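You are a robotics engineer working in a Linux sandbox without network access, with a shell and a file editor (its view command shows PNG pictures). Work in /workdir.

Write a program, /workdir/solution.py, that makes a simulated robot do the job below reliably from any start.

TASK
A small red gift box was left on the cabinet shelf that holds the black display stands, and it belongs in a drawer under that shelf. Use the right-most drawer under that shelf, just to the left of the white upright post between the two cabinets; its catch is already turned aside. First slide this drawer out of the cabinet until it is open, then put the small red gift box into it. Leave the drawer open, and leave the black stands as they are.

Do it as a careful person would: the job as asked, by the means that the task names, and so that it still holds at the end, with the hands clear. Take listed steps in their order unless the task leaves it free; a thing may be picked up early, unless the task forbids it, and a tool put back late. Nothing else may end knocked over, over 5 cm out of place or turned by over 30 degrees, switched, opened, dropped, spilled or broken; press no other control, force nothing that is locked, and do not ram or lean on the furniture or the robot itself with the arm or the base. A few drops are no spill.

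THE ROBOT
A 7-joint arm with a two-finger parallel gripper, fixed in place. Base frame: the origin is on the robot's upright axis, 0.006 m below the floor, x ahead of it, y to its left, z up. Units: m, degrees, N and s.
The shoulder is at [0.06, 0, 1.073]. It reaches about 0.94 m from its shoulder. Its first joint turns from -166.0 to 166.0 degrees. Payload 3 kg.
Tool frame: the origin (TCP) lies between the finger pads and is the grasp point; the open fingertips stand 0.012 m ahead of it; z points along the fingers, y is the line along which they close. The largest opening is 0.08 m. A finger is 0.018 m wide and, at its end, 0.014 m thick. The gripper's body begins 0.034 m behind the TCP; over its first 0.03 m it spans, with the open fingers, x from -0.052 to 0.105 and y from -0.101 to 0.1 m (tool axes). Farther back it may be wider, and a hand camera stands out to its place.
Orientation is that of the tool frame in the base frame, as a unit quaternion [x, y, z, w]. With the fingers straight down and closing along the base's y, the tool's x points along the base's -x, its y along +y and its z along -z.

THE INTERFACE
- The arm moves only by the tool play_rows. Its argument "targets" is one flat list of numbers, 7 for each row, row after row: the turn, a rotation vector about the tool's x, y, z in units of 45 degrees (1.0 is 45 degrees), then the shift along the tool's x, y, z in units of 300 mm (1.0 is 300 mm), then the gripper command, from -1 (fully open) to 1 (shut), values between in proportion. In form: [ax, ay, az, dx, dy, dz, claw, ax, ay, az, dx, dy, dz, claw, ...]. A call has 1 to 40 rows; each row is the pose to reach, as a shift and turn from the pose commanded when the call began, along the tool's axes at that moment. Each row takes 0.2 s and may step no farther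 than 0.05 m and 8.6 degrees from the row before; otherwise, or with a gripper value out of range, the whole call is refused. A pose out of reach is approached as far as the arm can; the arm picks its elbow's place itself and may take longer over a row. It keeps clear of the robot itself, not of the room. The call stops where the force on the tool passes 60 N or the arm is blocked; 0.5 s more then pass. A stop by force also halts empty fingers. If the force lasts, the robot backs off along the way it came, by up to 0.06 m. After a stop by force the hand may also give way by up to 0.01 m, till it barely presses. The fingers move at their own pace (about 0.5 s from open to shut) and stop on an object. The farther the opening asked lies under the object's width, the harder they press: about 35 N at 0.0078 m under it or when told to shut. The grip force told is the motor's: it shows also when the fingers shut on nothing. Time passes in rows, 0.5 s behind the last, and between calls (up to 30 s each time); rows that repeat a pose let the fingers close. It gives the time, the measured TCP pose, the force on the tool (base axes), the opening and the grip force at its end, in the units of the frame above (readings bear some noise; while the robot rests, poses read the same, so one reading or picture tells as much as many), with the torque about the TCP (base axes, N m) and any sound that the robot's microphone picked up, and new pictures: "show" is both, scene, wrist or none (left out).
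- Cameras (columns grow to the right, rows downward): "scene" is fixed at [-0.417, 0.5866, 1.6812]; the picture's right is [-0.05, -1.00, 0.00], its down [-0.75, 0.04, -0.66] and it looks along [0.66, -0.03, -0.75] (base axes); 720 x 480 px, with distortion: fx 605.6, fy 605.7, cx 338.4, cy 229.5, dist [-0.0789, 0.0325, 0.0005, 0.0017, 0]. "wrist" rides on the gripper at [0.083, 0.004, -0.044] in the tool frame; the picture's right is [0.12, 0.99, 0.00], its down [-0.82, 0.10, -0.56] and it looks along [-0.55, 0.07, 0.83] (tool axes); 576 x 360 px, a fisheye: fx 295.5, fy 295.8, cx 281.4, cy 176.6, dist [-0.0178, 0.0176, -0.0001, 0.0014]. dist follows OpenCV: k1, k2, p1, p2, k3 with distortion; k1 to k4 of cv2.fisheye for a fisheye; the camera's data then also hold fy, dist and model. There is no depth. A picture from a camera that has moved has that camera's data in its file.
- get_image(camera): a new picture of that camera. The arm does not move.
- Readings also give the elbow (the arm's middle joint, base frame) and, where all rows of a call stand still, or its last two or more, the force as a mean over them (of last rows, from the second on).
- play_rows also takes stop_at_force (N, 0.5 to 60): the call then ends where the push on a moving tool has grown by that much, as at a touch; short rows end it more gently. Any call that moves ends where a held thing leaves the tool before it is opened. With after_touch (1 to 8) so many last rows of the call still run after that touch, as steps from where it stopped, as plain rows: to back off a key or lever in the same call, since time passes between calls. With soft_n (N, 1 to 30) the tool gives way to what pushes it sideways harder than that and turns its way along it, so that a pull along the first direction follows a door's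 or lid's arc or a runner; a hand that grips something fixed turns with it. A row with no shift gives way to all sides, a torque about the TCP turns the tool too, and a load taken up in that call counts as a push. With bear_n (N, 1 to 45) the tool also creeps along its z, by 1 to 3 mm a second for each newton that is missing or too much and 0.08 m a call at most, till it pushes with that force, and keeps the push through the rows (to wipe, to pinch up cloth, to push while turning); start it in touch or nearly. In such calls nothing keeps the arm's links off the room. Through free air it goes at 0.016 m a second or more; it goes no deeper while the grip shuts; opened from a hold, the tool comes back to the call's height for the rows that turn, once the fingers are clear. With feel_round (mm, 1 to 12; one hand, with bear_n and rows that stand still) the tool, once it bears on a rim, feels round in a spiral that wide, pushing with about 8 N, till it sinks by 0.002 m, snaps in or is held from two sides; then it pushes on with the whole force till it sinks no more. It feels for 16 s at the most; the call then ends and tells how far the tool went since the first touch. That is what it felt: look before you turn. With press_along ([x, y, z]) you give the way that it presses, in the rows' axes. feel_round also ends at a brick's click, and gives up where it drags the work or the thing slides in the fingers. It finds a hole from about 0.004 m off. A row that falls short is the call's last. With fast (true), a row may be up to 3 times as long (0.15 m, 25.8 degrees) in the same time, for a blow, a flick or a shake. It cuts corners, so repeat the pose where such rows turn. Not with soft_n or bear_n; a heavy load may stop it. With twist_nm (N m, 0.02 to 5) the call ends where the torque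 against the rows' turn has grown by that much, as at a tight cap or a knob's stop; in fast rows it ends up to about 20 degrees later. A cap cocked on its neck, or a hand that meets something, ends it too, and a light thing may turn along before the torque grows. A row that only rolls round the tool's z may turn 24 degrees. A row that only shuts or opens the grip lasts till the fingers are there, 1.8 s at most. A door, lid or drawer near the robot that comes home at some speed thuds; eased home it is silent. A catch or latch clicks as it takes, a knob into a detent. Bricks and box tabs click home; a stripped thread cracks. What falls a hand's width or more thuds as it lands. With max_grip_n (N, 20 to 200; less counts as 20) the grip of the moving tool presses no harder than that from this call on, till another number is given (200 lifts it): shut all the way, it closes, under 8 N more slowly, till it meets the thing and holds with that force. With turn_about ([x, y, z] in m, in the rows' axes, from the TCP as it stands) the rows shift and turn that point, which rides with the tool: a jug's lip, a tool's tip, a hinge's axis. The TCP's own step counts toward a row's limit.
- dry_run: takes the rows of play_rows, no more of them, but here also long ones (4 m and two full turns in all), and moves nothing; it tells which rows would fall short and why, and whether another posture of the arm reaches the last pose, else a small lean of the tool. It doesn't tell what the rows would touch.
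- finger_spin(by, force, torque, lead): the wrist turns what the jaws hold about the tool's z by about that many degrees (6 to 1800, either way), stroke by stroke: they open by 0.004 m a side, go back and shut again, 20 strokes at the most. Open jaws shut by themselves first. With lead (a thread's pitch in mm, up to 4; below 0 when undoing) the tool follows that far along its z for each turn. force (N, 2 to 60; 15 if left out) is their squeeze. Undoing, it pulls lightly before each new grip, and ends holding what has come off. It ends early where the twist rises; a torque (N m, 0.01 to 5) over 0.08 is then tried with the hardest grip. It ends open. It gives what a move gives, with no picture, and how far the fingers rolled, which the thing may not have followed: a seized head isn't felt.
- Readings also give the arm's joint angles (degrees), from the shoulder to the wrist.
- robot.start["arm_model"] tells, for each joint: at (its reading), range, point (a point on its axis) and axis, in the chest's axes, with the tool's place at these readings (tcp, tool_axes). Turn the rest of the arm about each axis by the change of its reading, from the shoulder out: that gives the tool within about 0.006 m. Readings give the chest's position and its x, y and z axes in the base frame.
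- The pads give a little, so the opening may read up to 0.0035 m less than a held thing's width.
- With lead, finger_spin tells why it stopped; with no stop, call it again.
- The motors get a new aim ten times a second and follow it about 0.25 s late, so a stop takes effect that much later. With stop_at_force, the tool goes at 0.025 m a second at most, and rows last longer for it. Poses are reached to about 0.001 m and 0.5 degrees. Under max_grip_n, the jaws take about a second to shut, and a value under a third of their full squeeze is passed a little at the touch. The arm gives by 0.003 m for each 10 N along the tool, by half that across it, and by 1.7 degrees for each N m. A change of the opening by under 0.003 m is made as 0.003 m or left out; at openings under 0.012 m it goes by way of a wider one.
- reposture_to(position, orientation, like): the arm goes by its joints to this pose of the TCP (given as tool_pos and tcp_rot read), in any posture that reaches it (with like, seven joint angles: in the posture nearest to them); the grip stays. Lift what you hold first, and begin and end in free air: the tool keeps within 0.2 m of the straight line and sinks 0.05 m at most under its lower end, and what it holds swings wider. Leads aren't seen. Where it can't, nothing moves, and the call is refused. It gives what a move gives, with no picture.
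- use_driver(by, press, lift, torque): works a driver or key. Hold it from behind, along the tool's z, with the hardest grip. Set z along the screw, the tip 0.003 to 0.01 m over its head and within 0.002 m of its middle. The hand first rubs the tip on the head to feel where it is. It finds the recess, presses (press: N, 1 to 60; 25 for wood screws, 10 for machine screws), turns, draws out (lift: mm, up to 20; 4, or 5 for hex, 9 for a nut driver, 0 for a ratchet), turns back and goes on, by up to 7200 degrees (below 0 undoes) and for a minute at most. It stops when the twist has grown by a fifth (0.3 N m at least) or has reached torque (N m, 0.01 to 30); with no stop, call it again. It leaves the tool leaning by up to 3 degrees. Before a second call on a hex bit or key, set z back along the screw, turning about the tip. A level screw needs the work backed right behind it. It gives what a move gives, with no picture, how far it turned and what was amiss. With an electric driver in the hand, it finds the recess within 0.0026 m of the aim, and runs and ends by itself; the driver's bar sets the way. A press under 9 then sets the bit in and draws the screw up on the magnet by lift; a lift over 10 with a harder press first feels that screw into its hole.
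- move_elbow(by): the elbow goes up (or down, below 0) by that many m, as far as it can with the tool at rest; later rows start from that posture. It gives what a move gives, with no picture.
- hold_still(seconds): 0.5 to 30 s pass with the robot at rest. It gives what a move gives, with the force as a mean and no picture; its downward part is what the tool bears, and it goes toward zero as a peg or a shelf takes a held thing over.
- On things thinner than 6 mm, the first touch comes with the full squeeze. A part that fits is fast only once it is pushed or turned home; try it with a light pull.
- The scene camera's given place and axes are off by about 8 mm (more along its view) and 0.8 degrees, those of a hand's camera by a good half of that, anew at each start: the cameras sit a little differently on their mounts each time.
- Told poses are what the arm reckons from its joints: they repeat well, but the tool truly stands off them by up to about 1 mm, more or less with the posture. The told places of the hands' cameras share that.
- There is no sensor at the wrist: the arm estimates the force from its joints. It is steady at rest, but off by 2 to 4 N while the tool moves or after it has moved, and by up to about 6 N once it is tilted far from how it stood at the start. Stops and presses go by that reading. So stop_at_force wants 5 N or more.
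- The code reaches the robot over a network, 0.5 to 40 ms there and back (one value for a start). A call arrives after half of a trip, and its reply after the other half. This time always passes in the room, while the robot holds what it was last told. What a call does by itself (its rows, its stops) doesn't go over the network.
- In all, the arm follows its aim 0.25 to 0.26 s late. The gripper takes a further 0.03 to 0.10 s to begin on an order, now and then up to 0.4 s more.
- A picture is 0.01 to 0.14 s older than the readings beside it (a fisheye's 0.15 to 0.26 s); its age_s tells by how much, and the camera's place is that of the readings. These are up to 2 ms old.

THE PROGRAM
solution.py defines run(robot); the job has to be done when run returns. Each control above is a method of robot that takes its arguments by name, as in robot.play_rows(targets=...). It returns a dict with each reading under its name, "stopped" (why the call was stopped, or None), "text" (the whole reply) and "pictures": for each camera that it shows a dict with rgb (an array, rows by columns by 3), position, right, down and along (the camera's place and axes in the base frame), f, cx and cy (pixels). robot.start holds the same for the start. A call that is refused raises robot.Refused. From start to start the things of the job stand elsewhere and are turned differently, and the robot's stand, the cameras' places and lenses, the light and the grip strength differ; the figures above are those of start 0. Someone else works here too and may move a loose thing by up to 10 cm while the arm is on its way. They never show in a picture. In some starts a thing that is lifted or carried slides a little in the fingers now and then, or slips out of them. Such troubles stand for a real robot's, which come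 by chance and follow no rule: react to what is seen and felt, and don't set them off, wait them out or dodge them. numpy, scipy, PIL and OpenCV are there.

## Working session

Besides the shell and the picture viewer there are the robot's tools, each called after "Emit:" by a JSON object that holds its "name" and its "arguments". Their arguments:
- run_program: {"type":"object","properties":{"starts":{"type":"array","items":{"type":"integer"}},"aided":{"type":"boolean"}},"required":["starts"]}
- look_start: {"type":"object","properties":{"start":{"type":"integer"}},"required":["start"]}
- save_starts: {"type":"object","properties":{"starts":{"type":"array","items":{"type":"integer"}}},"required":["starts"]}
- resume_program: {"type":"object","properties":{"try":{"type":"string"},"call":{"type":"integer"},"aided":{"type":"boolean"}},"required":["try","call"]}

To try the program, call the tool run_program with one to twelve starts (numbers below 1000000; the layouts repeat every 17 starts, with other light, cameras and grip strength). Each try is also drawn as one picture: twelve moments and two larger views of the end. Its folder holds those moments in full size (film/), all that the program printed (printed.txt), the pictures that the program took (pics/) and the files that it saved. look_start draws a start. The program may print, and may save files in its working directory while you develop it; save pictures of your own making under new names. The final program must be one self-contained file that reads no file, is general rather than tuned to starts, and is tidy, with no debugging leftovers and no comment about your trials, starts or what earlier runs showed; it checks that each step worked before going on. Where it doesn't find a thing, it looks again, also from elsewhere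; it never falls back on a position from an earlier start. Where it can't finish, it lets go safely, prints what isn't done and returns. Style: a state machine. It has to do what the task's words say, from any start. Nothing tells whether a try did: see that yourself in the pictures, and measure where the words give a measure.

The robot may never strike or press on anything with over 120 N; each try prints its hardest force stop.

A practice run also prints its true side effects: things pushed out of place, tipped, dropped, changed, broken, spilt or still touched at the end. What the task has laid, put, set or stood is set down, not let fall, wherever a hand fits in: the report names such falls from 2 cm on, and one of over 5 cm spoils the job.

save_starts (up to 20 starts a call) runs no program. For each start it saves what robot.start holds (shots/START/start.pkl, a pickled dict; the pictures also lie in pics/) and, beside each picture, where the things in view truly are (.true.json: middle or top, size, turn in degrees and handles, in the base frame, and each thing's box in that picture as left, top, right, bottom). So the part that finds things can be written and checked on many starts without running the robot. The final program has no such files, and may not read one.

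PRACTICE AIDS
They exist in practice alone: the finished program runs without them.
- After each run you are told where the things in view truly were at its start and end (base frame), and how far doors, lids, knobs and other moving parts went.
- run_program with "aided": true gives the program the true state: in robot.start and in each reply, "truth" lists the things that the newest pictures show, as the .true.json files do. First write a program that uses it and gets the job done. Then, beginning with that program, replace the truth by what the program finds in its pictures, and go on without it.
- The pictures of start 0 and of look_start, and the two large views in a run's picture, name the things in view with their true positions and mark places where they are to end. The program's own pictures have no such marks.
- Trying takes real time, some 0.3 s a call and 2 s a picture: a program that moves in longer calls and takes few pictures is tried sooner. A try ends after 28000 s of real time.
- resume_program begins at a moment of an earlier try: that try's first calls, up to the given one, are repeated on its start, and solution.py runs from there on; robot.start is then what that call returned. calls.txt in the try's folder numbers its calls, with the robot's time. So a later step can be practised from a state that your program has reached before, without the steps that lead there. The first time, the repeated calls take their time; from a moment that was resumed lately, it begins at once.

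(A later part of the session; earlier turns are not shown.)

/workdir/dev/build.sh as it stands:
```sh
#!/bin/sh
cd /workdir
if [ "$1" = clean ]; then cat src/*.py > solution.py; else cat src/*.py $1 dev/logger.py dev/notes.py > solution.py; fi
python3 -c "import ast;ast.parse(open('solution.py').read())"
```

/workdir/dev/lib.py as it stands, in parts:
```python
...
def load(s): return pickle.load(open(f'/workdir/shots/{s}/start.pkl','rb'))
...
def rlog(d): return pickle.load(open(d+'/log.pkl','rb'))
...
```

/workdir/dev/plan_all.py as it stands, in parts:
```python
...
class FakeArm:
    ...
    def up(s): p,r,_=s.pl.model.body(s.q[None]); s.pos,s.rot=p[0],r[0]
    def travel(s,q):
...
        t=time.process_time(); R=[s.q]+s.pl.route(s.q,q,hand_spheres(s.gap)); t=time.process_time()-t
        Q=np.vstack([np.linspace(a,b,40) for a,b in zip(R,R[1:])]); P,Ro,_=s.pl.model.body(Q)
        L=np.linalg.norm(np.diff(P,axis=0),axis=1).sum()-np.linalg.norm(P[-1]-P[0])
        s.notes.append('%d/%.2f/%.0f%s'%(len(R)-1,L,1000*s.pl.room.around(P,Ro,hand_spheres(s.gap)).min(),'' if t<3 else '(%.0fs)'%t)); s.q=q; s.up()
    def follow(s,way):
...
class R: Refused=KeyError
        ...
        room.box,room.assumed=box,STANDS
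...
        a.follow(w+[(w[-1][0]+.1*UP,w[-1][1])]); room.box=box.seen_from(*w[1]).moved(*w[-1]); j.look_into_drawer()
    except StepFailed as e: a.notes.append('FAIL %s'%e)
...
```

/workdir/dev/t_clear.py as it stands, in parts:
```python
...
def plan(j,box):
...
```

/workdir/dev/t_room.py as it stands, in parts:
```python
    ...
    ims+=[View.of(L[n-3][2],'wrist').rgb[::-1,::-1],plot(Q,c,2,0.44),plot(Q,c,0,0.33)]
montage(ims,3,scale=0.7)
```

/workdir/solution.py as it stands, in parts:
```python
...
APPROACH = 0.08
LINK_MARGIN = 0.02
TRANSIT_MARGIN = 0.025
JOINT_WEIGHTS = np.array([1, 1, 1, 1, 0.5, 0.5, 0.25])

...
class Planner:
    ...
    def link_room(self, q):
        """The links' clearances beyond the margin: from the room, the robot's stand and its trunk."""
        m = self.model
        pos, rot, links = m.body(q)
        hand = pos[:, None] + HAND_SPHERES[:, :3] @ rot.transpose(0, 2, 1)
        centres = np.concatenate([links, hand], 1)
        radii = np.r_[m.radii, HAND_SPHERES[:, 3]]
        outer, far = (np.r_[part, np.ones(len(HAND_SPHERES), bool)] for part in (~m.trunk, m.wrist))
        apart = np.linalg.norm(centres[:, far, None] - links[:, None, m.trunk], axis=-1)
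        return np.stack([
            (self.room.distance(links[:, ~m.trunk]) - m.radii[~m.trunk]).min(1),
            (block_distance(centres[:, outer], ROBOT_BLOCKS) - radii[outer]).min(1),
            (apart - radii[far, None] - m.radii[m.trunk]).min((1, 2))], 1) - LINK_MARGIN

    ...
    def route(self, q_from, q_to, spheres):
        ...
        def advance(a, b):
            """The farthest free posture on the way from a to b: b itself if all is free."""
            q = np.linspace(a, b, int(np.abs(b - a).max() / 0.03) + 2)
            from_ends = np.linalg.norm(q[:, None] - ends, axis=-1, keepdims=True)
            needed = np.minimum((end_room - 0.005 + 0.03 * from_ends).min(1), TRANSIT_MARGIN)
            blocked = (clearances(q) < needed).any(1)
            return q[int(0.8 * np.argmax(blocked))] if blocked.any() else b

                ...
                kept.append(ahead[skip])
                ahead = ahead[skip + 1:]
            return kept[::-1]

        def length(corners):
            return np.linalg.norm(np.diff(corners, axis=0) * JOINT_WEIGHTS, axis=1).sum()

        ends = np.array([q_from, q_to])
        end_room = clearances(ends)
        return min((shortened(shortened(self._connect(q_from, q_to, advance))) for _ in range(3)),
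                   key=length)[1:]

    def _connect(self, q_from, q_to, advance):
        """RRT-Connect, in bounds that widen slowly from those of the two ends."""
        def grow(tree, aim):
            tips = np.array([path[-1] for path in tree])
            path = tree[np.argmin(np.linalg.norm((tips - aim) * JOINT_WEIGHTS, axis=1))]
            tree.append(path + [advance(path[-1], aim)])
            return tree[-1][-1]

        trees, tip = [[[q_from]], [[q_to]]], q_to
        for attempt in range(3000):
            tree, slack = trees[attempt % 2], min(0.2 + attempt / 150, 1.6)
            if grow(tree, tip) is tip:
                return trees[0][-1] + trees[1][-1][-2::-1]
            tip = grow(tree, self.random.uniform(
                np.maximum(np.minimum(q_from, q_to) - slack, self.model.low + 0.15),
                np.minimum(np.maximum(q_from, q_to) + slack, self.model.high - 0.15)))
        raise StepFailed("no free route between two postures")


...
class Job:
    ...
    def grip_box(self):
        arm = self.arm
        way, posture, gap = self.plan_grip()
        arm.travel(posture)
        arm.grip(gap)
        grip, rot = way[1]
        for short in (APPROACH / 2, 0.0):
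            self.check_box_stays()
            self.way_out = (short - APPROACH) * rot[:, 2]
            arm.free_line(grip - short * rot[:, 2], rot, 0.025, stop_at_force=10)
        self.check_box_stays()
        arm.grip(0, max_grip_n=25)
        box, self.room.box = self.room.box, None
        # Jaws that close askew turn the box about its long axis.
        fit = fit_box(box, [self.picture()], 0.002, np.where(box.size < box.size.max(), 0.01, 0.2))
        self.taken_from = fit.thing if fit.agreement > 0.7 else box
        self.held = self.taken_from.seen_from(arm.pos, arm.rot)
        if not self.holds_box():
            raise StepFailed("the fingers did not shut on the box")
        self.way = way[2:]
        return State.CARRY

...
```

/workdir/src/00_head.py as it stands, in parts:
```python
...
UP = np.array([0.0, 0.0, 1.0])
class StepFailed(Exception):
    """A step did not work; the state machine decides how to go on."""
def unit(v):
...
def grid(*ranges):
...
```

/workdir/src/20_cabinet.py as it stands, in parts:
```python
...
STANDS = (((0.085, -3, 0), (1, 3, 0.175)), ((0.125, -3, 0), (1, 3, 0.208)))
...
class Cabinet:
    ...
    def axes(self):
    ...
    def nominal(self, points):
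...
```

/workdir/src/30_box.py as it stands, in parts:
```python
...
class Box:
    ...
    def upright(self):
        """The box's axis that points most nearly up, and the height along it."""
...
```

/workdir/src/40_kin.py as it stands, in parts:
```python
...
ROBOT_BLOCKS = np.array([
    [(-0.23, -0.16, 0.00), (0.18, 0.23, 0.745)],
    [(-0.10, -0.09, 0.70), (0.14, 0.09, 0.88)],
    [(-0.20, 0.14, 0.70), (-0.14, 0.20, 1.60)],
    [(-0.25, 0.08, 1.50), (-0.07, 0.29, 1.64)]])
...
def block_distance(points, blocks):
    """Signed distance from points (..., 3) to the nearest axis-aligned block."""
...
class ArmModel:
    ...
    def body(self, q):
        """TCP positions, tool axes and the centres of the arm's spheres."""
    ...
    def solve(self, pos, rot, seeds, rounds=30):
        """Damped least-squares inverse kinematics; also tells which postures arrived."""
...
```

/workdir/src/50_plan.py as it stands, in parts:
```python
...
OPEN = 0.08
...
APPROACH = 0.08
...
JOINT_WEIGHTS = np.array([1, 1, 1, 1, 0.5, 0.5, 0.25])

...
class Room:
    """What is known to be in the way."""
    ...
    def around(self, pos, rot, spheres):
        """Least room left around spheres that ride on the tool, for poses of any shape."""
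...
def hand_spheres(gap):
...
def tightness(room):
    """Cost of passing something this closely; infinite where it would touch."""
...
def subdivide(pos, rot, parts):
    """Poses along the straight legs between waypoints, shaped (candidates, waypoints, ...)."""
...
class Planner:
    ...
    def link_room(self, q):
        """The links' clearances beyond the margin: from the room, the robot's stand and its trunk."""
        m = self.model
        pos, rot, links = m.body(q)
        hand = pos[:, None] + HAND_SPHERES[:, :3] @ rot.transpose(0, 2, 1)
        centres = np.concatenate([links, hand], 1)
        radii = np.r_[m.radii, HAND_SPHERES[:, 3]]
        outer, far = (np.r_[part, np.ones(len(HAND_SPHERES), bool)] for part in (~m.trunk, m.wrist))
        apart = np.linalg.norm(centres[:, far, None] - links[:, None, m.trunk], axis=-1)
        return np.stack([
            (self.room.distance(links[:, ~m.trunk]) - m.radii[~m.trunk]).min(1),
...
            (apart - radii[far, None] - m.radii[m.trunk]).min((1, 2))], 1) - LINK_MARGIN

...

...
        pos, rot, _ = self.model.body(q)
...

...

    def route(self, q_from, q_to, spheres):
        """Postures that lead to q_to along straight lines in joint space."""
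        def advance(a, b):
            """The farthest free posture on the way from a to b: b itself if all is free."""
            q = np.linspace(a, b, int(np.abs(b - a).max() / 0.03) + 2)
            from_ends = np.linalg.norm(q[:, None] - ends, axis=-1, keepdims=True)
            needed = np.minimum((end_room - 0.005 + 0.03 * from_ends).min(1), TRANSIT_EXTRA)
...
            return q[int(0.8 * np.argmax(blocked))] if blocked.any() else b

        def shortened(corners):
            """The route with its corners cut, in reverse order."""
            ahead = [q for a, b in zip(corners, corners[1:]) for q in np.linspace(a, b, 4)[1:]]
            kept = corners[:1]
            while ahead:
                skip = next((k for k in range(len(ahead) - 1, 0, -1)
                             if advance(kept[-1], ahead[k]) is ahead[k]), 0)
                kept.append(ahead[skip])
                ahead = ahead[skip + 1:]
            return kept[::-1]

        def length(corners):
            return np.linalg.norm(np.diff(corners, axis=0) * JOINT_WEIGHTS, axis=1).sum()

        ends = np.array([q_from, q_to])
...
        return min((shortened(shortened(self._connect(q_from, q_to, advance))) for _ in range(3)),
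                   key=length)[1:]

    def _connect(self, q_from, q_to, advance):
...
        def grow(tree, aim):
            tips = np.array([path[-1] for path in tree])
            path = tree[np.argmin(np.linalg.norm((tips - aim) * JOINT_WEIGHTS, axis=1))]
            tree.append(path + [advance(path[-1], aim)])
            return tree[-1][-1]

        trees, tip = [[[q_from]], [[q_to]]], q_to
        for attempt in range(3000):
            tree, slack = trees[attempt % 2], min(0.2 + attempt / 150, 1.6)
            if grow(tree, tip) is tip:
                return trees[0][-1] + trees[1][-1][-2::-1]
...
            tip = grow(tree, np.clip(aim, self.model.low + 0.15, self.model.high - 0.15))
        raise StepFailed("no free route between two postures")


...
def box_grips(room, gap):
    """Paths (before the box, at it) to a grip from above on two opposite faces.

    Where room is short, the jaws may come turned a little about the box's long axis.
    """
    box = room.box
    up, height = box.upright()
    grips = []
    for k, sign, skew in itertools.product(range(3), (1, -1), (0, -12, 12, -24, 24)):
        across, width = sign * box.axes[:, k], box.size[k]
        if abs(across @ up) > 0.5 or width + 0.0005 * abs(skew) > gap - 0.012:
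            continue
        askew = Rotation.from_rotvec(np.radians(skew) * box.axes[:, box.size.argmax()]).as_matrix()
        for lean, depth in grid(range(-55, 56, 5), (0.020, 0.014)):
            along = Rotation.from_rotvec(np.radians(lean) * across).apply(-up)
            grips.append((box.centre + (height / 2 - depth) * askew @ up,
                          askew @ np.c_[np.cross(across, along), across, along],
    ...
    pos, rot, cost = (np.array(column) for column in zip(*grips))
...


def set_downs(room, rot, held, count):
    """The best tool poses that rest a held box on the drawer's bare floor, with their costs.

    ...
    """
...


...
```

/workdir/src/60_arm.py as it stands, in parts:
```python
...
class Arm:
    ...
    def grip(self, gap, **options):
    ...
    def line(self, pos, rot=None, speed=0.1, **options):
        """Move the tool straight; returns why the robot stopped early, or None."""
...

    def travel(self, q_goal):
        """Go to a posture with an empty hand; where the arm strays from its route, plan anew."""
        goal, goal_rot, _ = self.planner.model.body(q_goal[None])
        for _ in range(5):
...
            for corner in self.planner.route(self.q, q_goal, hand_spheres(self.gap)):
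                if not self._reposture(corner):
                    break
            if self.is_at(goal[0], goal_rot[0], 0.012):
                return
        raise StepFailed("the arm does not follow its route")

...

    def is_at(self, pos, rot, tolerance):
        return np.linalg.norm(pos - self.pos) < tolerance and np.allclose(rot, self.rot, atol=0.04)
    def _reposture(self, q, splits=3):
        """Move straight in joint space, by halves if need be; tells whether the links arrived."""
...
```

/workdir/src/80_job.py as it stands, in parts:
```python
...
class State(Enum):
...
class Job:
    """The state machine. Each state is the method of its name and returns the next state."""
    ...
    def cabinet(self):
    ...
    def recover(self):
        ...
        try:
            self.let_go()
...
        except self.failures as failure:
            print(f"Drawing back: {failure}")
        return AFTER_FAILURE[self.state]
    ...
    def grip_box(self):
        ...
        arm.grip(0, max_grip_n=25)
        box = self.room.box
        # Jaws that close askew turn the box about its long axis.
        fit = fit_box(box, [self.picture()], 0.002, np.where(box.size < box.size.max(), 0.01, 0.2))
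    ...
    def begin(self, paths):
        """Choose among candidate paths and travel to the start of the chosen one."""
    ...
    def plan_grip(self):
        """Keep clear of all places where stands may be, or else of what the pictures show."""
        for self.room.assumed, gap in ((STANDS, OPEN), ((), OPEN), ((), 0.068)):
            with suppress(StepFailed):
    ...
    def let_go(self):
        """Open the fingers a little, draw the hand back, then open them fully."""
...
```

```bash
cd /workdir && python3 - <<'EOF'
def sub(f,a,b,n=1):
    s=open(f).read(); assert s.count(a)>=1,(f,a); open(f,'w').write(s.replace(a,b))
def between(f,a,b,new):
    s=open(f).read(); i=s.index(a); k=s.index(b,i); open(f,'w').write(s[:i]+new+s[k:])
f='src/50_plan.py'
sub(f,'LINK_MARGIN = 0.02\nTRANSIT_MARGIN = 0.025\n','LINK_MARGIN, HAND_MARGIN, TRANSIT_EXTRA = 0.02, 0.015, 0.01\n')
sub(f,'''            (block_distance(centres[:, outer], ROBOT_BLOCKS) - radii[outer]).min(1),
''','''            *((block_distance(centres[:, outer], [block]) - radii[outer]).min(1)
              for block in ROBOT_BLOCKS),
''')
between(f,'    def route(','        def advance','''    def clearances(self, q, spheres):
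        """The links' clearances, and the hand's from the room, beyond their margins."""
        pos, rot, _ = self.model.body(q)
        return np.c_[self.link_room(q), self.room.around(pos, rot, spheres) - HAND_MARGIN]

    def way_into_the_open(self, q, spheres):
        """The short straight shift of the tool that frees a cramped arm best."""
        pos, rot, _ = self.model.body(q[None])
        shifts = 0.06 * unit(grid(*[(-1, -0.4, 0, 0.4, 1)] * 3))
        q, cost = np.tile(q, (len(shifts), 1)), 0
        for t in (0.15, 0.3, 0.5, 0.75, 1):
            q, arrived = self.model.solve(pos + t * shifts, rot, q)
            cost += np.where(arrived, np.exp(-self.clearances(q, spheres) / 0.015).sum(1), np.inf)
        return shifts[np.argmin(cost)]

    def route(self, q_from, q_to, spheres):
        """Postures that lead to q_to along straight lines in joint space."""
''')
sub(f,'''.min(1), TRANSIT_MARGIN)
            blocked = (clearances(q) < needed).any(1)''','''.min(1), TRANSIT_EXTRA)
            blocked = (self.clearances(q, spheres) < needed).any(1)''')
sub(f,'end_room = clearances(ends)','end_room = self.clearances(ends, spheres)')
sub(f,'''"""RRT-Connect, in bounds that widen slowly from those of the two ends."""''','''"""RRT-Connect. It aims by turns close to its trees and within slowly widening bounds."""''')
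between(f,'            tip = grow(tree, self.random.uniform(','        raise StepFailed("no free route','''            low, high = np.minimum(q_from, q_to) - slack, np.maximum(q_from, q_to) + slack
            if attempt % 4 > 1:
                node = tree[self.random.integers(len(tree))][-1]
                low, high = node - 0.2 / JOINT_WEIGHTS, node + 0.2 / JOINT_WEIGHTS
            aim = self.random.uniform(low, high)
            tip = grow(tree, np.clip(aim, self.model.low + 0.15, self.model.high - 0.15))
''')
f='src/60_arm.py'
between(f,'    def travel','    def is_at','''    def travel(self, q_goal):
        """Go to a posture with an empty hand; where the arm strays from its route, plan anew."""
        goal, goal_rot, _ = self.planner.model.body(q_goal[None])
        for _ in range(5):
            if self.planner.link_room(self.q[None]).min() < -0.5 * LINK_MARGIN:
                self.ease_off()
            for corner in self.planner.route(self.q, q_goal, hand_spheres(self.gap)):
                if not self._reposture(corner):
                    break
            if self.is_at(goal[0], goal_rot[0], 0.012):
                return
        raise StepFailed("the arm does not follow its route")

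    def ease_off(self):
        """Move gently away from what is close, if anything is."""
        spheres = hand_spheres(self.gap)
        if self.planner.clearances(self.q[None], spheres).min() < TRANSIT_EXTRA:
            shift = self.planner.way_into_the_open(self.q, spheres)
            self.line(self.pos + shift, speed=0.025, stop_at_force=10)

''')
sub('src/80_job.py','''            self.let_go()
        except self.failures as failure:
            print(f"Drawing back''','''            self.let_go()
            self.arm.ease_off()
        except self.failures as failure:
            print(f"Drawing back''')
sub('src/80_job.py','''        box, self.room.box = self.room.box, None
''','''        box = self.room.box
''')
EOF
cd dev; python3 - <<'EOF'
s=open('plan_all.py').read()
a=s.index("        try: w=j.begin(pick_and_place"); b=s.index("        a.follow(w+")
s=s[:a]+"        w,q,gap=j.plan_grip(); a.travel(q)\n"+s[b:]
s=s.replace("    def travel(s,q):\n","""    def travel(s,q):
        if s.pl.link_room(s.q[None]).min()<-.01:
            sh=s.pl.way_into_the_open(s.q,hand_spheres(.08)); s.follow([(s.pos,s.rot),(s.pos+sh,s.rot)]); s.notes.append('EASE%.0f'%(1000*s.pl.clearances(s.q[None],hand_spheres(.08)).min()))
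""")
open('plan_all.py','w').write(s)
EOF
export OMP_NUM_THREADS=1 OPENBLAS_NUM_THREADS=1; (python3 plan_all.py $(seq 0 2 76) > pa0.txt 2>&1 &) ; timeout 560 python3 plan_all.py $(seq 1 2 76) > pa1.txt 2>&1; sleep 15; sort -n pa0.txt pa1.txt | awk '{o=$1; for(i=2;i<=NF;i++){split($i,a,"/"); if(a[2]>0.45||a[3]<10||$i~/s\)/) o=o" ["i-1"]"$i}; print o}' | sed 's/ \[[0-9]*\]PULL \[[0-9]*\]0.25//' | tr '\n' ';'
```

```text
0;1 [5]PULL [6]0.13;2;3;4;5 [5]PULL [6]0.19;6;7;8;9 [1]EASE-22 [2]3/0.03/-5;10;11;12;13 [1]EASE-6;14;15;16;17 [1]EASE-26 [2]5/2.27/64(5s);18 [5]PULL [6]0.13;19;20;21 [1]1/0.00/8;22 [5]PULL [6]0.19;23;24;25;26 [1]1/0.00/-10;27 [1]EASE-4;28 [7]3/0.25/25(3s);29;30 [1]EASE-25 [2]5/2.58/76(3s);31;32;33;34 [1]EASE29;35 [5]PULL [6]0.13;36;37 [1]EASE6;38;39 [5]PULL [6]0.19;40;41;42;43;44;45 [1]EASE-2 [2]3/0.73/159;46;47;48;49 [1]EASE28;50;51 [1]EASE24;52 [5]PULL [6]0.13;53;54;55 [1]EASE3;56 [5]PULL [6]0.19;57;58;59;60;61;62 [7]4/0.41/26(5s);63;64 [1]EASE-22 [2]5/2.85/67(8s);65;66 [1]EASE1;67;68 [1]EASE17;69 [5]PULL [6]0.13;70;71;72;73 [1]EASE27 [6]PULL [7]0.19;74;75 [1]EASE-9;76;
```

```bash
cd /workdir && sh dev/build.sh && cat > dev/sumry.py <<'EOF'
import glob,pickle,sys
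for d in sorted(glob.glob('/workdir/runs/'+sys.argv[1]+'/log.pkl')):
    out=[]
    for i,(n,k,r) in enumerate(pickle.load(open(d,'rb'))):
        for l in r.get('text','').split('\n'):
            if any(w in l for w in('lean','touch','sound','heard','short','thud')) : out.append('%d %s'%(i,l[:90]))
        if r.get('stopped') and 'changed by as much' not in r['stopped']: out.append('%d %s'%(i,r['stopped'][:60]))
    print(d.split('/')[-2],open(d[:-7]+'trace.txt').read().count('REFUSED'),out)
EOF
```

```text
(no output)
```

Emit:
{"name": "run_program", "arguments": {"starts": [45,64,75,26]}}

```text
start 45: the program ran to its end; ended at 127 s after 72 calls; force stops 0; side effects: none; picture: runs/014_start45/film.png
truly, at the start (base frame, m): short cabinet fourth drawer middle [0.34, 0.733, 0.923], slid to 0.0 (shut 0.0, open 0.261); gift box middle [0.24, 0.687, 1.115], turned -160.0 degrees
truly, at the end (base frame, m): short cabinet fourth drawer middle [0.18, 0.528, 0.923], slid to 0.2603 (shut 0.0, open 0.261); gift box middle [0.232, 0.511, 0.939], turned -171.0 degrees; short cabinet fourth drawer top [0.196, 0.549, 0.887], turned -38.0 degrees; short cabinet fourth drawer catch middle [0.29, 0.599, 1.04], turned to 90.0 degrees (shut 0.0, open 90.0); leather purse middle [0.176, 0.615, 0.93], turned -36.0 degrees; leather purse middle [0.109, 0.528, 0.895], turned -38.0 degrees; display stand middle [0.342, 0.705, 1.106], turned -39.0 degrees; leather purse middle [0.173, 0.613, 0.913], turned -36.0 degrees; leather purse middle [0.176, 0.613, 0.895], turned -37.0 degrees; display stand middle [0.191, 0.819, 1.106], turned -32.0 degrees; plate easel middle [0.349, 0.75, 1.448], turned -48.0 degrees; short cabinet third drawer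 catch middle [0.014, 0.816, 0.997], turned to -0.0 degrees (shut 0.0, open 90.0); brass wall plate middle [0.345, 0.746, 1.498], turned -48.0 degrees; bag of wadding middle [0.519, 0.53, 1.096]; display stand middle [0.402, 0.777, 1.106], turned -38.0 degrees
truly, parts that move: short cabinet fourth drawer slides from 0 (shut) to 261 (open) mm: 0 at the start, 0 to 261 on the way, 260.3 at the end; short cabinet fourth drawer catch turns from 0 (shut) to 90 (open) degrees: 90 at the start, 90 to 90 on the way, 90 at the end; short cabinet third drawer catch turns from 0 (shut) to 90 (open) degrees: -0 at the start, -0 to -0 on the way, -0 at the end; short cabinet third drawer slides from 0 (shut) to 261 (open) mm: 0 at the start, 0 to 0 on the way, 0 at the end; long cabinet first drawer catch turns from 0 (shut) to 90 (open) degrees: -0 at the start, -0 to -0 on the way, -0 at the end; long cabinet first drawer slides from 0 (shut) to 261 (open) mm: 0 at the start, 0 to 0 on the way, 0 at the end
Done: the drawer is 100% open and the box is in it.

start 64: the program ran to its end; ended at 138 s after 79 calls; force stops 0; side effects: none; picture: runs/014_start64/film.png
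truly, at the start (base frame, m): short cabinet fourth drawer middle [0.214, 0.832, 0.836], slid to 0.0 (shut 0.0, open 0.234); gift box middle [0.134, 0.798, 1.008], turned 103.0 degrees
truly, at the end (base frame, m): short cabinet fourth drawer middle [0.066, 0.654, 0.836], slid to 0.2313 (shut 0.0, open 0.234); gift box middle [0.128, 0.646, 0.85], turned 90.0 degrees; short cabinet fourth drawer top [0.08, 0.672, 0.804], turned -40.0 degrees; short cabinet fourth drawer catch middle [0.165, 0.713, 0.941], turned to 90.0 degrees (shut 0.0, open 90.0); leather purse middle [0.065, 0.732, 0.842], turned -38.0 degrees; leather purse middle [0.002, 0.656, 0.811], turned -40.0 degrees; leather purse middle [0.062, 0.73, 0.827], turned -38.0 degrees; display stand middle [0.205, 0.836, 0.999], turned -44.0 degrees; leather purse middle [0.064, 0.73, 0.811], turned -39.0 degrees; plate easel middle [0.222, 0.846, 1.306], turned -50.0 degrees; display stand middle [0.074, 0.948, 0.999], turned -43.0 degrees; short cabinet third drawer catch middle [-0.077, 0.915, 0.902], turned to -0.0 degrees (shut 0.0, open 90.0); brass wall plate middle [0.218, 0.843, 1.352], turned -50.0 degrees; bag of wadding middle [0.369, 0.645, 0.991]; display stand middle [0.257, 0.906, 0.999], turned -39.0 degrees; display stand middle [0.137, 1.011, 0.999], turned -37.0 degrees
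truly, parts that move: short cabinet fourth drawer slides from 0 (shut) to 234 (open) mm: 0 at the start, 0 to 234.2 on the way, 231.3 at the end; short cabinet fourth drawer catch turns from 0 (shut) to 90 (open) degrees: 90 at the start, 90 to 90 on the way, 90 at the end; short cabinet third drawer catch turns from 0 (shut) to 90 (open) degrees: -0 at the start, -0 to -0 on the way, -0 at the end; short cabinet third drawer slides from 0 (shut) to 234 (open) mm: 0 at the start, 0 to 0 on the way, 0 at the end; short cabinet second drawer catch turns from 0 (shut) to 90 (open) degrees: -0 at the start, -0 to -0 on the way, -0 at the end; long cabinet first drawer catch turns from 0 (shut) to 90 (open) degrees: -0 at the start, -0 to -0 on the way, -0 at the end; long cabinet first drawer slides from 0 (shut) to 234 (open) mm: 0 at the start, 0 to 0 on the way, 0 at the end
Done: the drawer is 99% open and the box is in it.

start 75: the program ran to its end; ended at 117 s after 70 calls; force stops 0; side effects: none; picture: runs/014_start75/film.png
truly, at the start (base frame, m): short cabinet fourth drawer middle [0.232, 0.777, 0.903], slid to 0.0 (shut 0.0, open 0.258); gift box middle [0.113, 0.691, 1.093], turned 64.0 degrees; plate easel middle [0.231, 0.795, 1.421], turned -15.0 degrees; display stand middle [-0.012, 0.776, 1.084], turned 0.0 degrees; short cabinet third drawer catch middle [-0.082, 0.667, 0.976], turned to -0.0 degrees (shut 0.0, open 90.0); brass wall plate middle [0.229, 0.79, 1.471], turned -15.0 degrees; display stand middle [0.177, 0.76, 1.084], turned -5.0 degrees
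truly, at the end (base frame, m): short cabinet fourth drawer middle [0.212, 0.521, 0.903], slid to 0.2567 (shut 0.0, open 0.258); gift box middle [0.275, 0.533, 0.919], turned 33.0 degrees; short cabinet fourth drawer top [0.214, 0.546, 0.868], turned -5.0 degrees; short cabinet fourth drawer catch middle [0.264, 0.639, 1.019], turned to 90.0 degrees (shut 0.0, open 90.0); leather purse middle [0.162, 0.59, 0.91], turned -2.0 degrees; leather purse middle [0.153, 0.482, 0.876], turned -4.0 degrees; display stand middle [0.177, 0.76, 1.084], turned -5.0 degrees; leather purse middle [0.16, 0.587, 0.893], turned -3.0 degrees; leather purse middle [0.163, 0.588, 0.876], turned -3.0 degrees; plate easel middle [0.231, 0.795, 1.421], turned -15.0 degrees; display stand middle [-0.012, 0.776, 1.084], turned 0.0 degrees; short cabinet third drawer catch middle [-0.082, 0.667, 0.976], turned to -0.0 degrees (shut 0.0, open 90.0); brass wall plate middle [0.229, 0.79, 1.471], turned -15.0 degrees; display stand middle [0.184, 0.86, 1.084], turned -1.0 degrees; bag of wadding middle [0.491, 0.706, 1.074]
truly, parts that move: short cabinet fourth drawer slides from 0 (shut) to 258 (open) mm: 0 at the start, 0 to 257.9 on the way, 256.7 at the end; short cabinet third drawer catch turns from 0 (shut) to 90 (open) degrees: -0 at the start, -0 to -0 on the way, -0 at the end; short cabinet fourth drawer catch turns from 0 (shut) to 90 (open) degrees: 90 at the start, 90 to 90 on the way, 90 at the end; short cabinet third drawer slides from 0 (shut) to 258 (open) mm: 0 at the start, 0 to 0 on the way, 0 at the end; long cabinet first drawer catch turns from 0 (shut) to 90 (open) degrees: -0 at the start, -0 to -0 on the way, -0 at the end; long cabinet first drawer slides from 0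 (shut) to 258 (open) mm: 0 at the start, 0 to 0 on the way, 0 at the end
Done: the drawer is 100% open and the box is in it.

start 26: the program ran to its end; ended at 112 s after 68 calls; force stops 0; side effects: none; picture: runs/014_start26/film.png
truly, at the start (base frame, m): short cabinet fourth drawer middle [0.245, 0.716, 0.839], slid to 0.0 (shut 0.0, open 0.24); gift box middle [0.1, 0.611, 1.016], turned 150.0 degrees; short cabinet fourth drawer catch middle [0.293, 0.594, 0.947], turned to 90.0 degrees (shut 0.0, open 90.0); plate easel middle [0.24, 0.733, 1.322], turned -6.0 degrees; display stand middle [0.196, 0.694, 1.009], turned 3.0 degrees; brass wall plate middle [0.24, 0.728, 1.368], turned -6.0 degrees; display stand middle [0.019, 0.685, 1.009], turned 3.0 degrees; display stand middle [0.194, 0.78, 1.009], turned 4.0 degrees; short cabinet third drawer catch middle [-0.03, 0.572, 0.907], turned to -0.0 degrees (shut 0.0, open 90.0); display stand middle [0.016, 0.771, 1.009], turned 4.0 degrees; bag of wadding middle [0.492, 0.687, 0.998]; display stand middle [-0.149, 0.672, 1.009], turned 3.0 degrees
truly, at the end (base frame, m): short cabinet fourth drawer middle [0.261, 0.477, 0.839], slid to 0.2397 (shut 0.0, open 0.24); gift box middle [0.315, 0.499, 0.854], turned 111.0 degrees; short cabinet fourth drawer top [0.259, 0.501, 0.806], turned 4.0 degrees; short cabinet fourth drawer catch middle [0.293, 0.594, 0.947], turned to 90.0 degrees (shut 0.0, open 90.0); leather purse middle [0.205, 0.535, 0.845], turned 6.0 degrees; display stand middle [0.196, 0.694, 1.009], turned 3.0 degrees; leather purse middle [0.212, 0.433, 0.814], turned 4.0 degrees; leather purse middle [0.204, 0.531, 0.829], turned 5.0 degrees; leather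 purse middle [0.206, 0.533, 0.814], turned 5.0 degrees; plate easel middle [0.24, 0.733, 1.322], turned -6.0 degrees; display stand middle [0.019, 0.685, 1.009], turned 3.0 degrees; short cabinet third drawer catch middle [-0.03, 0.572, 0.907], turned to -0.0 degrees (shut 0.0, open 90.0); display stand middle [0.194, 0.78, 1.009], turned 4.0 degrees; brass wall plate middle [0.24, 0.728, 1.368], turned -6.0 degrees; bag of wadding middle [0.492, 0.687, 0.998]; display stand middle [0.016, 0.771, 1.009], turned 4.0 degrees
truly, parts that move: short cabinet fourth drawer slides from 0 (shut) to 240 (open) mm: 0 at the start, 0 to 240.4 on the way, 239.7 at the end; short cabinet fourth drawer catch turns from 0 (shut) to 90 (open) degrees: 90 at the start, 90 to 90 on the way, 90 at the end; short cabinet third drawer catch turns from 0 (shut) to 90 (open) degrees: -0 at the start, -0 to -0 on the way, -0 at the end; short cabinet third drawer slides from 0 (shut) to 240 (open) mm: 0 at the start, 0 to 0 on the way, 0 at the end; long cabinet first drawer catch turns from 0 (shut) to 90 (open) degrees: -0 at the start, -0 to -0 on the way, -0 at the end; long cabinet first drawer slides from 0 (shut) to 240 (open) mm: 0 at the start, 0 to 0 on the way, 0 at the end
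Done: the drawer is 100% open and the box is in it.
```

```bash
cd /workdir && python3 dev/sumry.py '014*'
```

```text
014_start26 0 []
014_start45 0 []
014_start64 0 []
014_start75 0 []
```

```bash
cd /workdir && cat > dev/x_topple.py <<'EOF'

# ajar drawer first, then start afresh; later push the box over sideways
_do=Job.draw_out
def _d(self,dist,**o):
    if self.visits[State.PULL_HANDLE]==1: dist=0.02 if self.cabinet.scale<1 else 0.06
    _do(self,dist,**o)
Job.draw_out=_d
_ph=Job.pull_handle
def _p(self):
    r=_ph(self)
    if self.visits[State.PULL_HANDLE]==1:
        self.arm.travel(np.radians(LOG.start['joint angles'])); self.cabinet.opening=0; return State.FIND_CABINET
    return r
Job.pull_handle=_p
_ca=Job.carry
def _c(self):
    if self.visits[State.CARRY]==1:
        a=self.arm; b=self.taken_from; a.grip(a.gap+0.02)
        d=a.rot[:,1]*np.sign(a.rot[:,1]@self.cabinet.axes[:,1])*(-1 if self.cabinet.nominal(b.centre)[1]>.1 else 1)
        a.line(a.pos+0.05*d+0.02*UP,speed=0.03); a.line(a.pos+0.01*d+0.03*UP,speed=0.03); raise StepFailed('toppled on purpose')
    print('held',self.held.centre,self.held.axes[1],self.arm.gap)
    return _ca(self)
Job.carry=_c
EOF
sh dev/build.sh dev/x_topple.py
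```

```text
(no output)
```

Emit:
{"name": "run_program", "arguments": {"starts": [29,32]}}

```text
start 29: the program ran to its end; ended at 248 s after 179 calls; force stops 0; side effects: none; picture: runs/015_start29/film.png
truly, at the start (base frame, m): short cabinet fourth drawer middle [0.586, 0.545, 0.841], slid to 0.0 (shut 0.0, open 0.237); gift box middle [0.429, 0.604, 1.014], turned -46.0 degrees; plate easel middle [0.596, 0.558, 1.318], turned -57.0 degrees; brass wall plate middle [0.592, 0.556, 1.364], turned -57.0 degrees; short cabinet fourth drawer catch middle [0.522, 0.432, 0.948], turned to 90.0 degrees (shut 0.0, open 90.0); display stand middle [0.582, 0.555, 1.005], turned -48.0 degrees; bag of wadding middle [0.718, 0.337, 0.999]
truly, at the end (base frame, m): short cabinet fourth drawer middle [0.414, 0.384, 0.841], slid to 0.2359 (shut 0.0, open 0.237); gift box middle [0.462, 0.57, 0.986], turned -47.0 degrees; short cabinet fourth drawer top [0.431, 0.4, 0.808], turned -47.0 degrees; short cabinet third drawer catch middle [0.305, 0.665, 0.909], turned to -0.0 degrees (shut 0.0, open 90.0); display stand middle [0.464, 0.686, 1.005], turned -48.0 degrees; plate easel middle [0.596, 0.558, 1.318], turned -57.0 degrees; short cabinet fourth drawer catch middle [0.522, 0.432, 0.948], turned to 90.0 degrees (shut 0.0, open 90.0); display stand middle [0.353, 0.809, 1.005], turned -43.0 degrees; display stand middle [0.582, 0.555, 1.005], turned -48.0 degrees; leather purse middle [0.423, 0.462, 0.848], turned -45.0 degrees; brass wall plate middle [0.592, 0.556, 1.364], turned -57.0 degrees; leather purse middle [0.42, 0.461, 0.832], turned -45.0 degrees; display stand middle [0.529, 0.744, 1.005], turned -51.0 degrees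; leather purse middle [0.35, 0.394, 0.816], turned -47.0 degrees; leather purse middle [0.422, 0.46, 0.816], turned -46.0 degrees; short cabinet second glass door middle [0.129, 0.908, 1.243], slid to 0.4305 (shut 0.0, open 0.475)
truly, parts that move: short cabinet fourth drawer slides from 0 (shut) to 237 (open) mm: 0 at the start, 0 to 237.4 on the way, 235.9 at the end; short cabinet fourth drawer catch turns from 0 (shut) to 90 (open) degrees: 90 at the start, 90 to 90 on the way, 90 at the end; short cabinet third drawer catch turns from 0 (shut) to 90 (open) degrees: -0 at the start, -0 to -0 on the way, -0 at the end; short cabinet third drawer slides from 0 (shut) to 237 (open) mm: 0 at the start, 0 to 0 on the way, 0 at the end; long cabinet first drawer catch turns from 0 (shut) to 90 (open) degrees: -0 at the start, -0 to -0 on the way, -0 at the end; long cabinet first drawer slides from 0 (shut) to 237 (open) mm: 0 at the start, 0 to 0 on the way, 0 at the end; short cabinet second glass door slides from 0 (shut) to 475 (open) mm: 430.5 at the start, 430.5 to 430.5 on the way, 430.5 at the end
CARRY: toppled on purpose
GRIP_BOX: the hand has no room to take the box and set it down
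GRIP_BOX: the hand has no room to take the box and set it down
GRIP_BOX: the hand has no room to take the box and set it down
GRIP_BOX: the hand has no room to take the box and set it down
GRIP_BOX: the hand has no room to take the box and set it down
GRIP_BOX: the hand has no room to take the box and set it down
GRIP_BOX: the hand has no room to take the box and set it down
Not done: the gift box has not been seen in the drawer.

start 32: the program ran to its end; ended at 203 s after 123 calls; force stops 0; side effects: none; picture: runs/015_start32/film.png
truly, at the start (base frame, m): short cabinet fourth drawer middle [0.477, 0.641, 0.921], slid to 0.0 (shut 0.0, open 0.261); gift box middle [0.365, 0.642, 1.111], turned 26.0 degrees; plate easel middle [0.489, 0.655, 1.446], turned -59.0 degrees; short cabinet fourth drawer catch middle [0.403, 0.519, 1.038], turned to 90.0 degrees (shut 0.0, open 90.0); brass wall plate middle [0.484, 0.652, 1.496], turned -59.0 degrees; display stand middle [0.478, 0.608, 1.101], turned -50.0 degrees; display stand middle [0.353, 0.756, 1.101], turned -50.0 degrees
truly, at the end (base frame, m): short cabinet fourth drawer middle [0.281, 0.471, 0.921], slid to 0.2594 (shut 0.0, open 0.261); gift box middle [0.328, 0.445, 0.937], turned -6.0 degrees; short cabinet fourth drawer top [0.301, 0.488, 0.885], turned -49.0 degrees; short cabinet fourth drawer catch middle [0.403, 0.519, 1.038], turned to 90.0 degrees (shut 0.0, open 90.0); leather purse middle [0.295, 0.556, 0.928], turned -47.0 degrees; leather purse middle [0.211, 0.484, 0.893], turned -49.0 degrees; leather purse middle [0.291, 0.555, 0.911], turned -47.0 degrees; display stand middle [0.478, 0.608, 1.101], turned -50.0 degrees; leather purse middle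 [0.294, 0.554, 0.893], turned -48.0 degrees; display stand middle [0.354, 0.757, 1.101], turned -49.0 degrees; plate easel middle [0.489, 0.655, 1.446], turned -59.0 degrees; short cabinet third drawer catch middle [0.172, 0.784, 0.995], turned to -0.0 degrees (shut 0.0, open 90.0); brass wall plate middle [0.484, 0.652, 1.496], turned -59.0 degrees; bag of wadding middle [0.614, 0.407, 1.094]
truly, parts that move: short cabinet fourth drawer slides from 0 (shut) to 261 (open) mm: 0 at the start, 0 to 261.1 on the way, 259.4 at the end; short cabinet fourth drawer catch turns from 0 (shut) to 90 (open) degrees: 90 at the start, 90 to 90 on the way, 90 at the end; short cabinet third drawer catch turns from 0 (shut) to 90 (open) degrees: -0 at the start, -0 to -0 on the way, -0 at the end; short cabinet third drawer slides from 0 (shut) to 261 (open) mm: 0 at the start, 0 to 0 on the way, 0 at the end; long cabinet first drawer catch turns from 0 (shut) to 90 (open) degrees: -0 at the start, -0 to -0 on the way, -0 at the end; long cabinet first drawer slides from 0 (shut) to 261 (open) mm: 0 at the start, 0 to 0 on the way, 0 at the end
CARRY: toppled on purpose
held [0.0152 0.0007 0.0386] [0.0133 0.9999 0.0079] 0.0515
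Done: the drawer is 99% open and the box is in it.
```

Emit:
{"name": "save_starts", "arguments": {"starts": [77,78,79,80,81,82,83,84,85,86,87,88,89,90,91,92,93,94,95,96]}}

```text
shots/77: start.pkl, pics/000_scene.true.json, pics/000_wrist.true.json
shots/78: start.pkl, pics/000_scene.true.json, pics/000_wrist.true.json
shots/79: start.pkl, pics/000_scene.true.json, pics/000_wrist.true.json
shots/80: start.pkl, pics/000_scene.true.json, pics/000_wrist.true.json
shots/81: start.pkl, pics/000_scene.true.json, pics/000_wrist.true.json
shots/82: start.pkl, pics/000_scene.true.json, pics/000_wrist.true.json
shots/83: start.pkl, pics/000_scene.true.json, pics/000_wrist.true.json
shots/84: start.pkl, pics/000_scene.true.json, pics/000_wrist.true.json
shots/85: start.pkl, pics/000_scene.true.json, pics/000_wrist.true.json
shots/86: start.pkl, pics/000_scene.true.json, pics/000_wrist.true.json
shots/87: start.pkl, pics/000_scene.true.json, pics/000_wrist.true.json
shots/88: start.pkl, pics/000_scene.true.json, pics/000_wrist.true.json
shots/89: start.pkl, pics/000_scene.true.json, pics/000_wrist.true.json
shots/90: start.pkl, pics/000_scene.true.json, pics/000_wrist.true.json
shots/91: start.pkl, pics/000_scene.true.json, pics/000_wrist.true.json
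shots/92: start.pkl, pics/000_scene.true.json, pics/000_wrist.true.json
shots/93: start.pkl, pics/000_scene.true.json, pics/000_wrist.true.json
shots/94: start.pkl, pics/000_scene.true.json, pics/000_wrist.true.json
shots/95: start.pkl, pics/000_scene.true.json, pics/000_wrist.true.json
shots/96: start.pkl, pics/000_scene.true.json, pics/000_wrist.true.json
```

```bash
cd /workdir; grep "^#" runs/015_start29/trace.txt | cut -c1-100 | head -24;  grep "^# [cb][ao]" runs/015_start32/trace.txt | cut -c1-100; cd dev; export OMP_NUM_THREADS=1 OPENBLAS_NUM_THREADS=1; sed -i '/search_box/d; /f.agreement/d' t_room.py; sed -i 's/scale=0.7/scale=0.85/' t_room.py; python3 t_room.py '015_start29'
```

```text
# FIND_CABINET cpu 0.3
# cab [0.4891 0.4543 0.8554] 42.98 0.9499 0.0 [0. 0. 0. 0. 0. 0.]
# MEASURE_CABINET cpu 3.0
# cab [0.4876 0.4527 0.8572] 42.91 0.9506 0.0 [-0.0021 -0.0008 -0.0029 -0.0028  0.0057  0.0077]
# PULL_HANDLE cpu 3.6
# cab [0.4877 0.4527 0.8577] 42.94 0.9503 0 [-0.0022 -0.0002 -0.003  -0.0024  0.0061  0.0073]
# FIND_CABINET cpu 4.1
# cab [0.488  0.4541 0.8557] 42.96 0.9496 0.0 [-0.0022 -0.0002 -0.003  -0.0024  0.0061  0.0073]
# MEASURE_CABINET cpu 6.6
# cab [0.4872 0.4524 0.8581] 42.89 0.9509 0.021 [-0.0024  0.0001 -0.0036 -0.0022  0.0061  0.0074]
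# PULL_HANDLE cpu 7.3
# cab [0.487  0.4527 0.8578] 42.88 0.9502 0.2481 [-0.0019 -0.0002 -0.003  -0.0022  0.0057  0.0076]
# CHECK_DRAWER cpu 7.5
# cab [0.4871 0.453  0.8577] 42.87 0.9502 0.248 [-0.0019 -0.0002 -0.0026 -0.0021  0.006   0.0078]
# FIND_BOX cpu 8.7
# box [0.4302 0.6057 1.0144] [0.0654 0.1586 0.165 ] [0.0385 0.0483 0.0938] 4258
# GRIP_BOX cpu 12.8
# CARRY cpu 16.9
# FIND_BOX cpu 16.9
# box [0.4628 0.5714 0.9854] [0.066  0.1087 0.1344] [0.0463 0.0952 0.0377] 5497
# GRIP_BOX cpu 21.2
# FIND_BOX cpu 21.7
# box [0.4623 0.5709 0.986 ] [0.0652 0.1087 0.1351] [0.0464 0.0949 0.0378] 5123
# GRIP_BOX cpu 25.9
# cab [0.3609 0.5478 0.9401] 41.49 1.0436 0.0 [0. 0. 0. 0. 0. 0.]
# cab [0.3657 0.5435 0.9392] 40.92 1.0437 0.0 [-0.0013  0.0029  0.004   0.0044 -0.006   0.0066]
# cab [0.3656 0.5436 0.9381] 40.91 1.0442 0 [-0.0013  0.0019  0.0043  0.0039 -0.0061  0.0069]
# cab [0.3597 0.5483 0.9407] 41.43 1.0442 0.0 [-0.0013  0.0019  0.0043  0.0039 -0.0061  0.0069]
# cab [0.3658 0.5448 0.9393] 41.14 1.0422 0.06 [-0.001   0.0032  0.005   0.0036 -0.0041  0.0037]
# cab [0.366  0.5443 0.9404] 41.13 1.0421 0.25 [-0.0016  0.0043  0.0045  0.0043 -0.0037  0.0039]
# cab [0.3653 0.5438 0.9403] 40.96 1.0421 0.248 [-0.0021  0.004   0.0042  0.0047 -0.0043  0.0059]
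# box [0.3648 0.6415 1.1139] [0.0611 0.0712 0.1666] [0.0419 0.052  0.1025] 8063
# box [0.3411 0.68   1.1127] [0.0681 0.114  0.1654] [0.0426 0.0527 0.1029] 8047
```

View /workdir/dev/w.png

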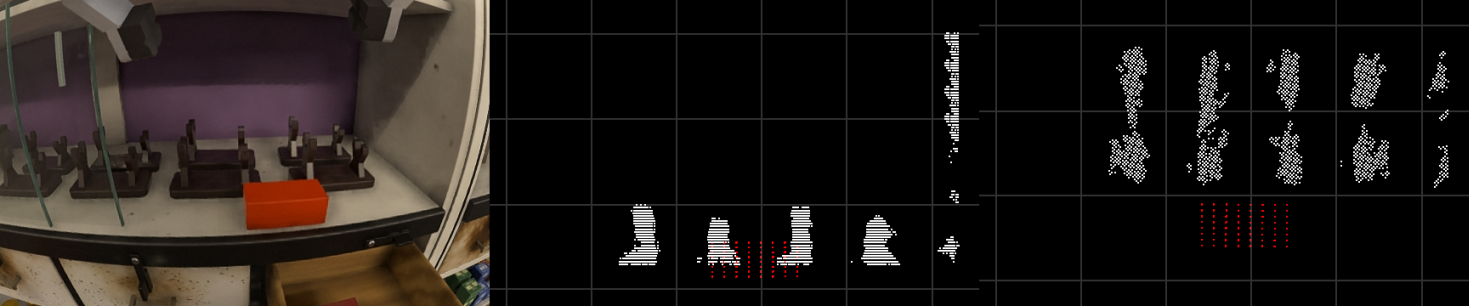

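```bash
cd /workdir && python3 - <<'EOF'
def sub(f,a,b,n=1):
    s=open(f).read(); assert s.count(a)>=1,(f,a); open(f,'w').write(s.replace(a,b))
def between(f,a,b,new):
    s=open(f).read(); i=s.index(a); k=s.index(b,i); open(f,'w').write(s[:i]+new+s[k:])
f='src/50_plan.py'
between(f,'    for k, sign, skew in itertools','def set_downs','''    for k, sign, skew in itertools.product(range(3), (1, -1), range(-24, 25, 8)):
        across = sign * box.axes[:, k]
        if abs(across @ up) > 0.5 or box.size[k] > gap:
            continue
        askew = Rotation.from_rotvec(np.radians(skew) * box.axes[:, box.size.argmax()]).as_matrix()
        for lean, depth in grid(range(-55, 56, 5), (0.020, 0.014, 0.009)):
            along = Rotation.from_rotvec(np.radians(lean) * across).apply(-up)
            grips.append((box.centre + (height / 2 - depth) * askew @ up,
                          askew @ np.c_[np.cross(across, along), across, along],
                          ((0.02 - depth) / 0.005) ** 2 + 0.15 * abs(skew)))
    pos, rot, cost = (np.array(column) for column in zip(*grips))
    way, way_rot = np.stack([pos - APPROACH * rot[:, :, 2], pos], 1), np.stack([rot, rot], 1)
    others = replace(room, box=None).around(*subdivide(way, way_rot, 5), hand_spheres(gap)).min(1)
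    itself = Room(box=box).around(pos, rot, hand_spheres(gap))
    camera_on_top = rot[:, 2, 0] > 0
    return way, way_rot, cost + tightness(others) + 0.2 * tightness(itself) + 0.5 * camera_on_top


''')
sub('src/80_job.py','((STANDS, OPEN), ((), OPEN), ((), 0.068))','((STANDS, OPEN), ((), OPEN), ((), 0.068), ((), 0.06))')
EOF
cd dev; export OMP_NUM_THREADS=1 OPENBLAS_NUM_THREADS=1; cat > t_rp.py <<'EOF'
from t_clear import *
import t_clear
for d in sorted(glob.glob('/workdir/runs/'+sys.argv[1])):
    L=rlog(d); c,b,P,T,m,n=pickle.load(open(d+'/room.pkl','rb')); R.start=L[0][2]; j=Job(R); j.room.cabinet=Cabinet(**c); j.room.in_tray=cKDTree(T); j.arm.q=np.radians(L[n-1][2]['joint angles'])
    t_clear.stands=lambda c:cKDTree(P)
    print(d[-8:],*plan(j,Box(**b)),'depth %.3f'%(b['centre'][2]+Box(**b).upright()[1]/2-j.plan_grip()[0][1][0][2]),flush=True)
EOF
(timeout 500 python3 t_rp.py '01[24]*' > pa0.txt 2>&1 &); python3 t_rp.py 015_start29;  timeout 500 python3 t_moved.py lie 0 25 | grep -v gap; cat pa0.txt
```

```text
8 0.058 -0.001 16 FAIL the hand has no room
24 of 25
start100 gap 0.080 skew 0 yaw -15 pitch 68 | in 14 st1@10 s24 | carry 18 st1@0 s24 | load -3 st1@0 s24 [-0.088 -0.06 ]  14s depth 0.020
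start103 gap 0.080 skew 0 yaw 60 pitch 56 | in 16 st1@10 s21 | carry 14 wallR@59 s0 | load 9 st1@11 s24 [-0.1  -0.07]  5s depth 0.014
start107 gap 0.080 skew 0 yaw -50 pitch 63 | in 17 st1@10 s24 | carry 17 purse@59 s15 | load 18 st1@11 s18 [-0.079 -0.05 ]  5s depth 0.014
start109 gap 0.080 skew 0 yaw -24 pitch 66 | in 17 st1@10 s24 | carry 18 purse@59 s15 | load 9 st1@0 s24 [-0.089 -0.06 ]  4s depth 0.020
start114 gap 0.080 skew 0 yaw -1 pitch 64 | in 14 st1@10 s24 | carry 13 purse@59 s15 | load -5 st1@0 s0 [-0.088 -0.05 ]  6s depth 0.020
start116 gap 0.080 skew 0 yaw 10 pitch 64 | in 11 st1@10 s21 | carry 11 upper@9 s14 | load -15 st1@0 s0 [-0.069 -0.05 ]  4s depth 0.014
_start26 gap 0.080 skew 24 yaw -12 pitch 67 | in 14 glass@8 s11 | carry 14 glass@0 s11 | load 12 st1@12 s6 [-0.089 -0.06 ]  4s depth 0.020
_start45 gap 0.080 skew 0 yaw -37 pitch 66 | in 13 st1@10 s24 | carry 17 st1@0 s24 | load 9 st1@0 s0 [-0.089 -0.05 ]  5s depth 0.020
_start64 gap 0.080 skew 0 yaw -41 pitch 45 | in 12 st1@10 s21 | carry 11 front@59 s11 | load -7 st1@0 s18 [-0.067 -0.06 ]  5s depth 0.014
_start75 gap 0.080 skew 0 yaw -24 pitch 66 | in 17 st1@10 s24 | carry 18 purse@59 s15 | load 9 st1@0 s24 [-0.089 -0.06 ]  4s depth 0.020Traceback (most recent call last):
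  File "/workdir/dev/t_rp.py", line 6, in <module>
    print(d[-8:],*plan(j,Box(**b)),'depth %.3f'%(b['centre'][2]+Box(**b).upright()[1]/2-j.plan_grip()[0][1][0][2]),flush=True)
                  ~~~~^^^^^^^^^^^^
  File "/workdir/dev/t_clear.py", line 13, in plan
    w,q,gap=j.plan_grip(); note=('' if room.assumed else 'NOSTANDS')
            ~~~~~~~~~~~^^
  File "/workdir/src/80_job.py", line 314, in plan_grip
    raise StepFailed("the hand has no room to take the box and set it down")
lib.StepFailed: the hand has no room to take the box and set it down
```

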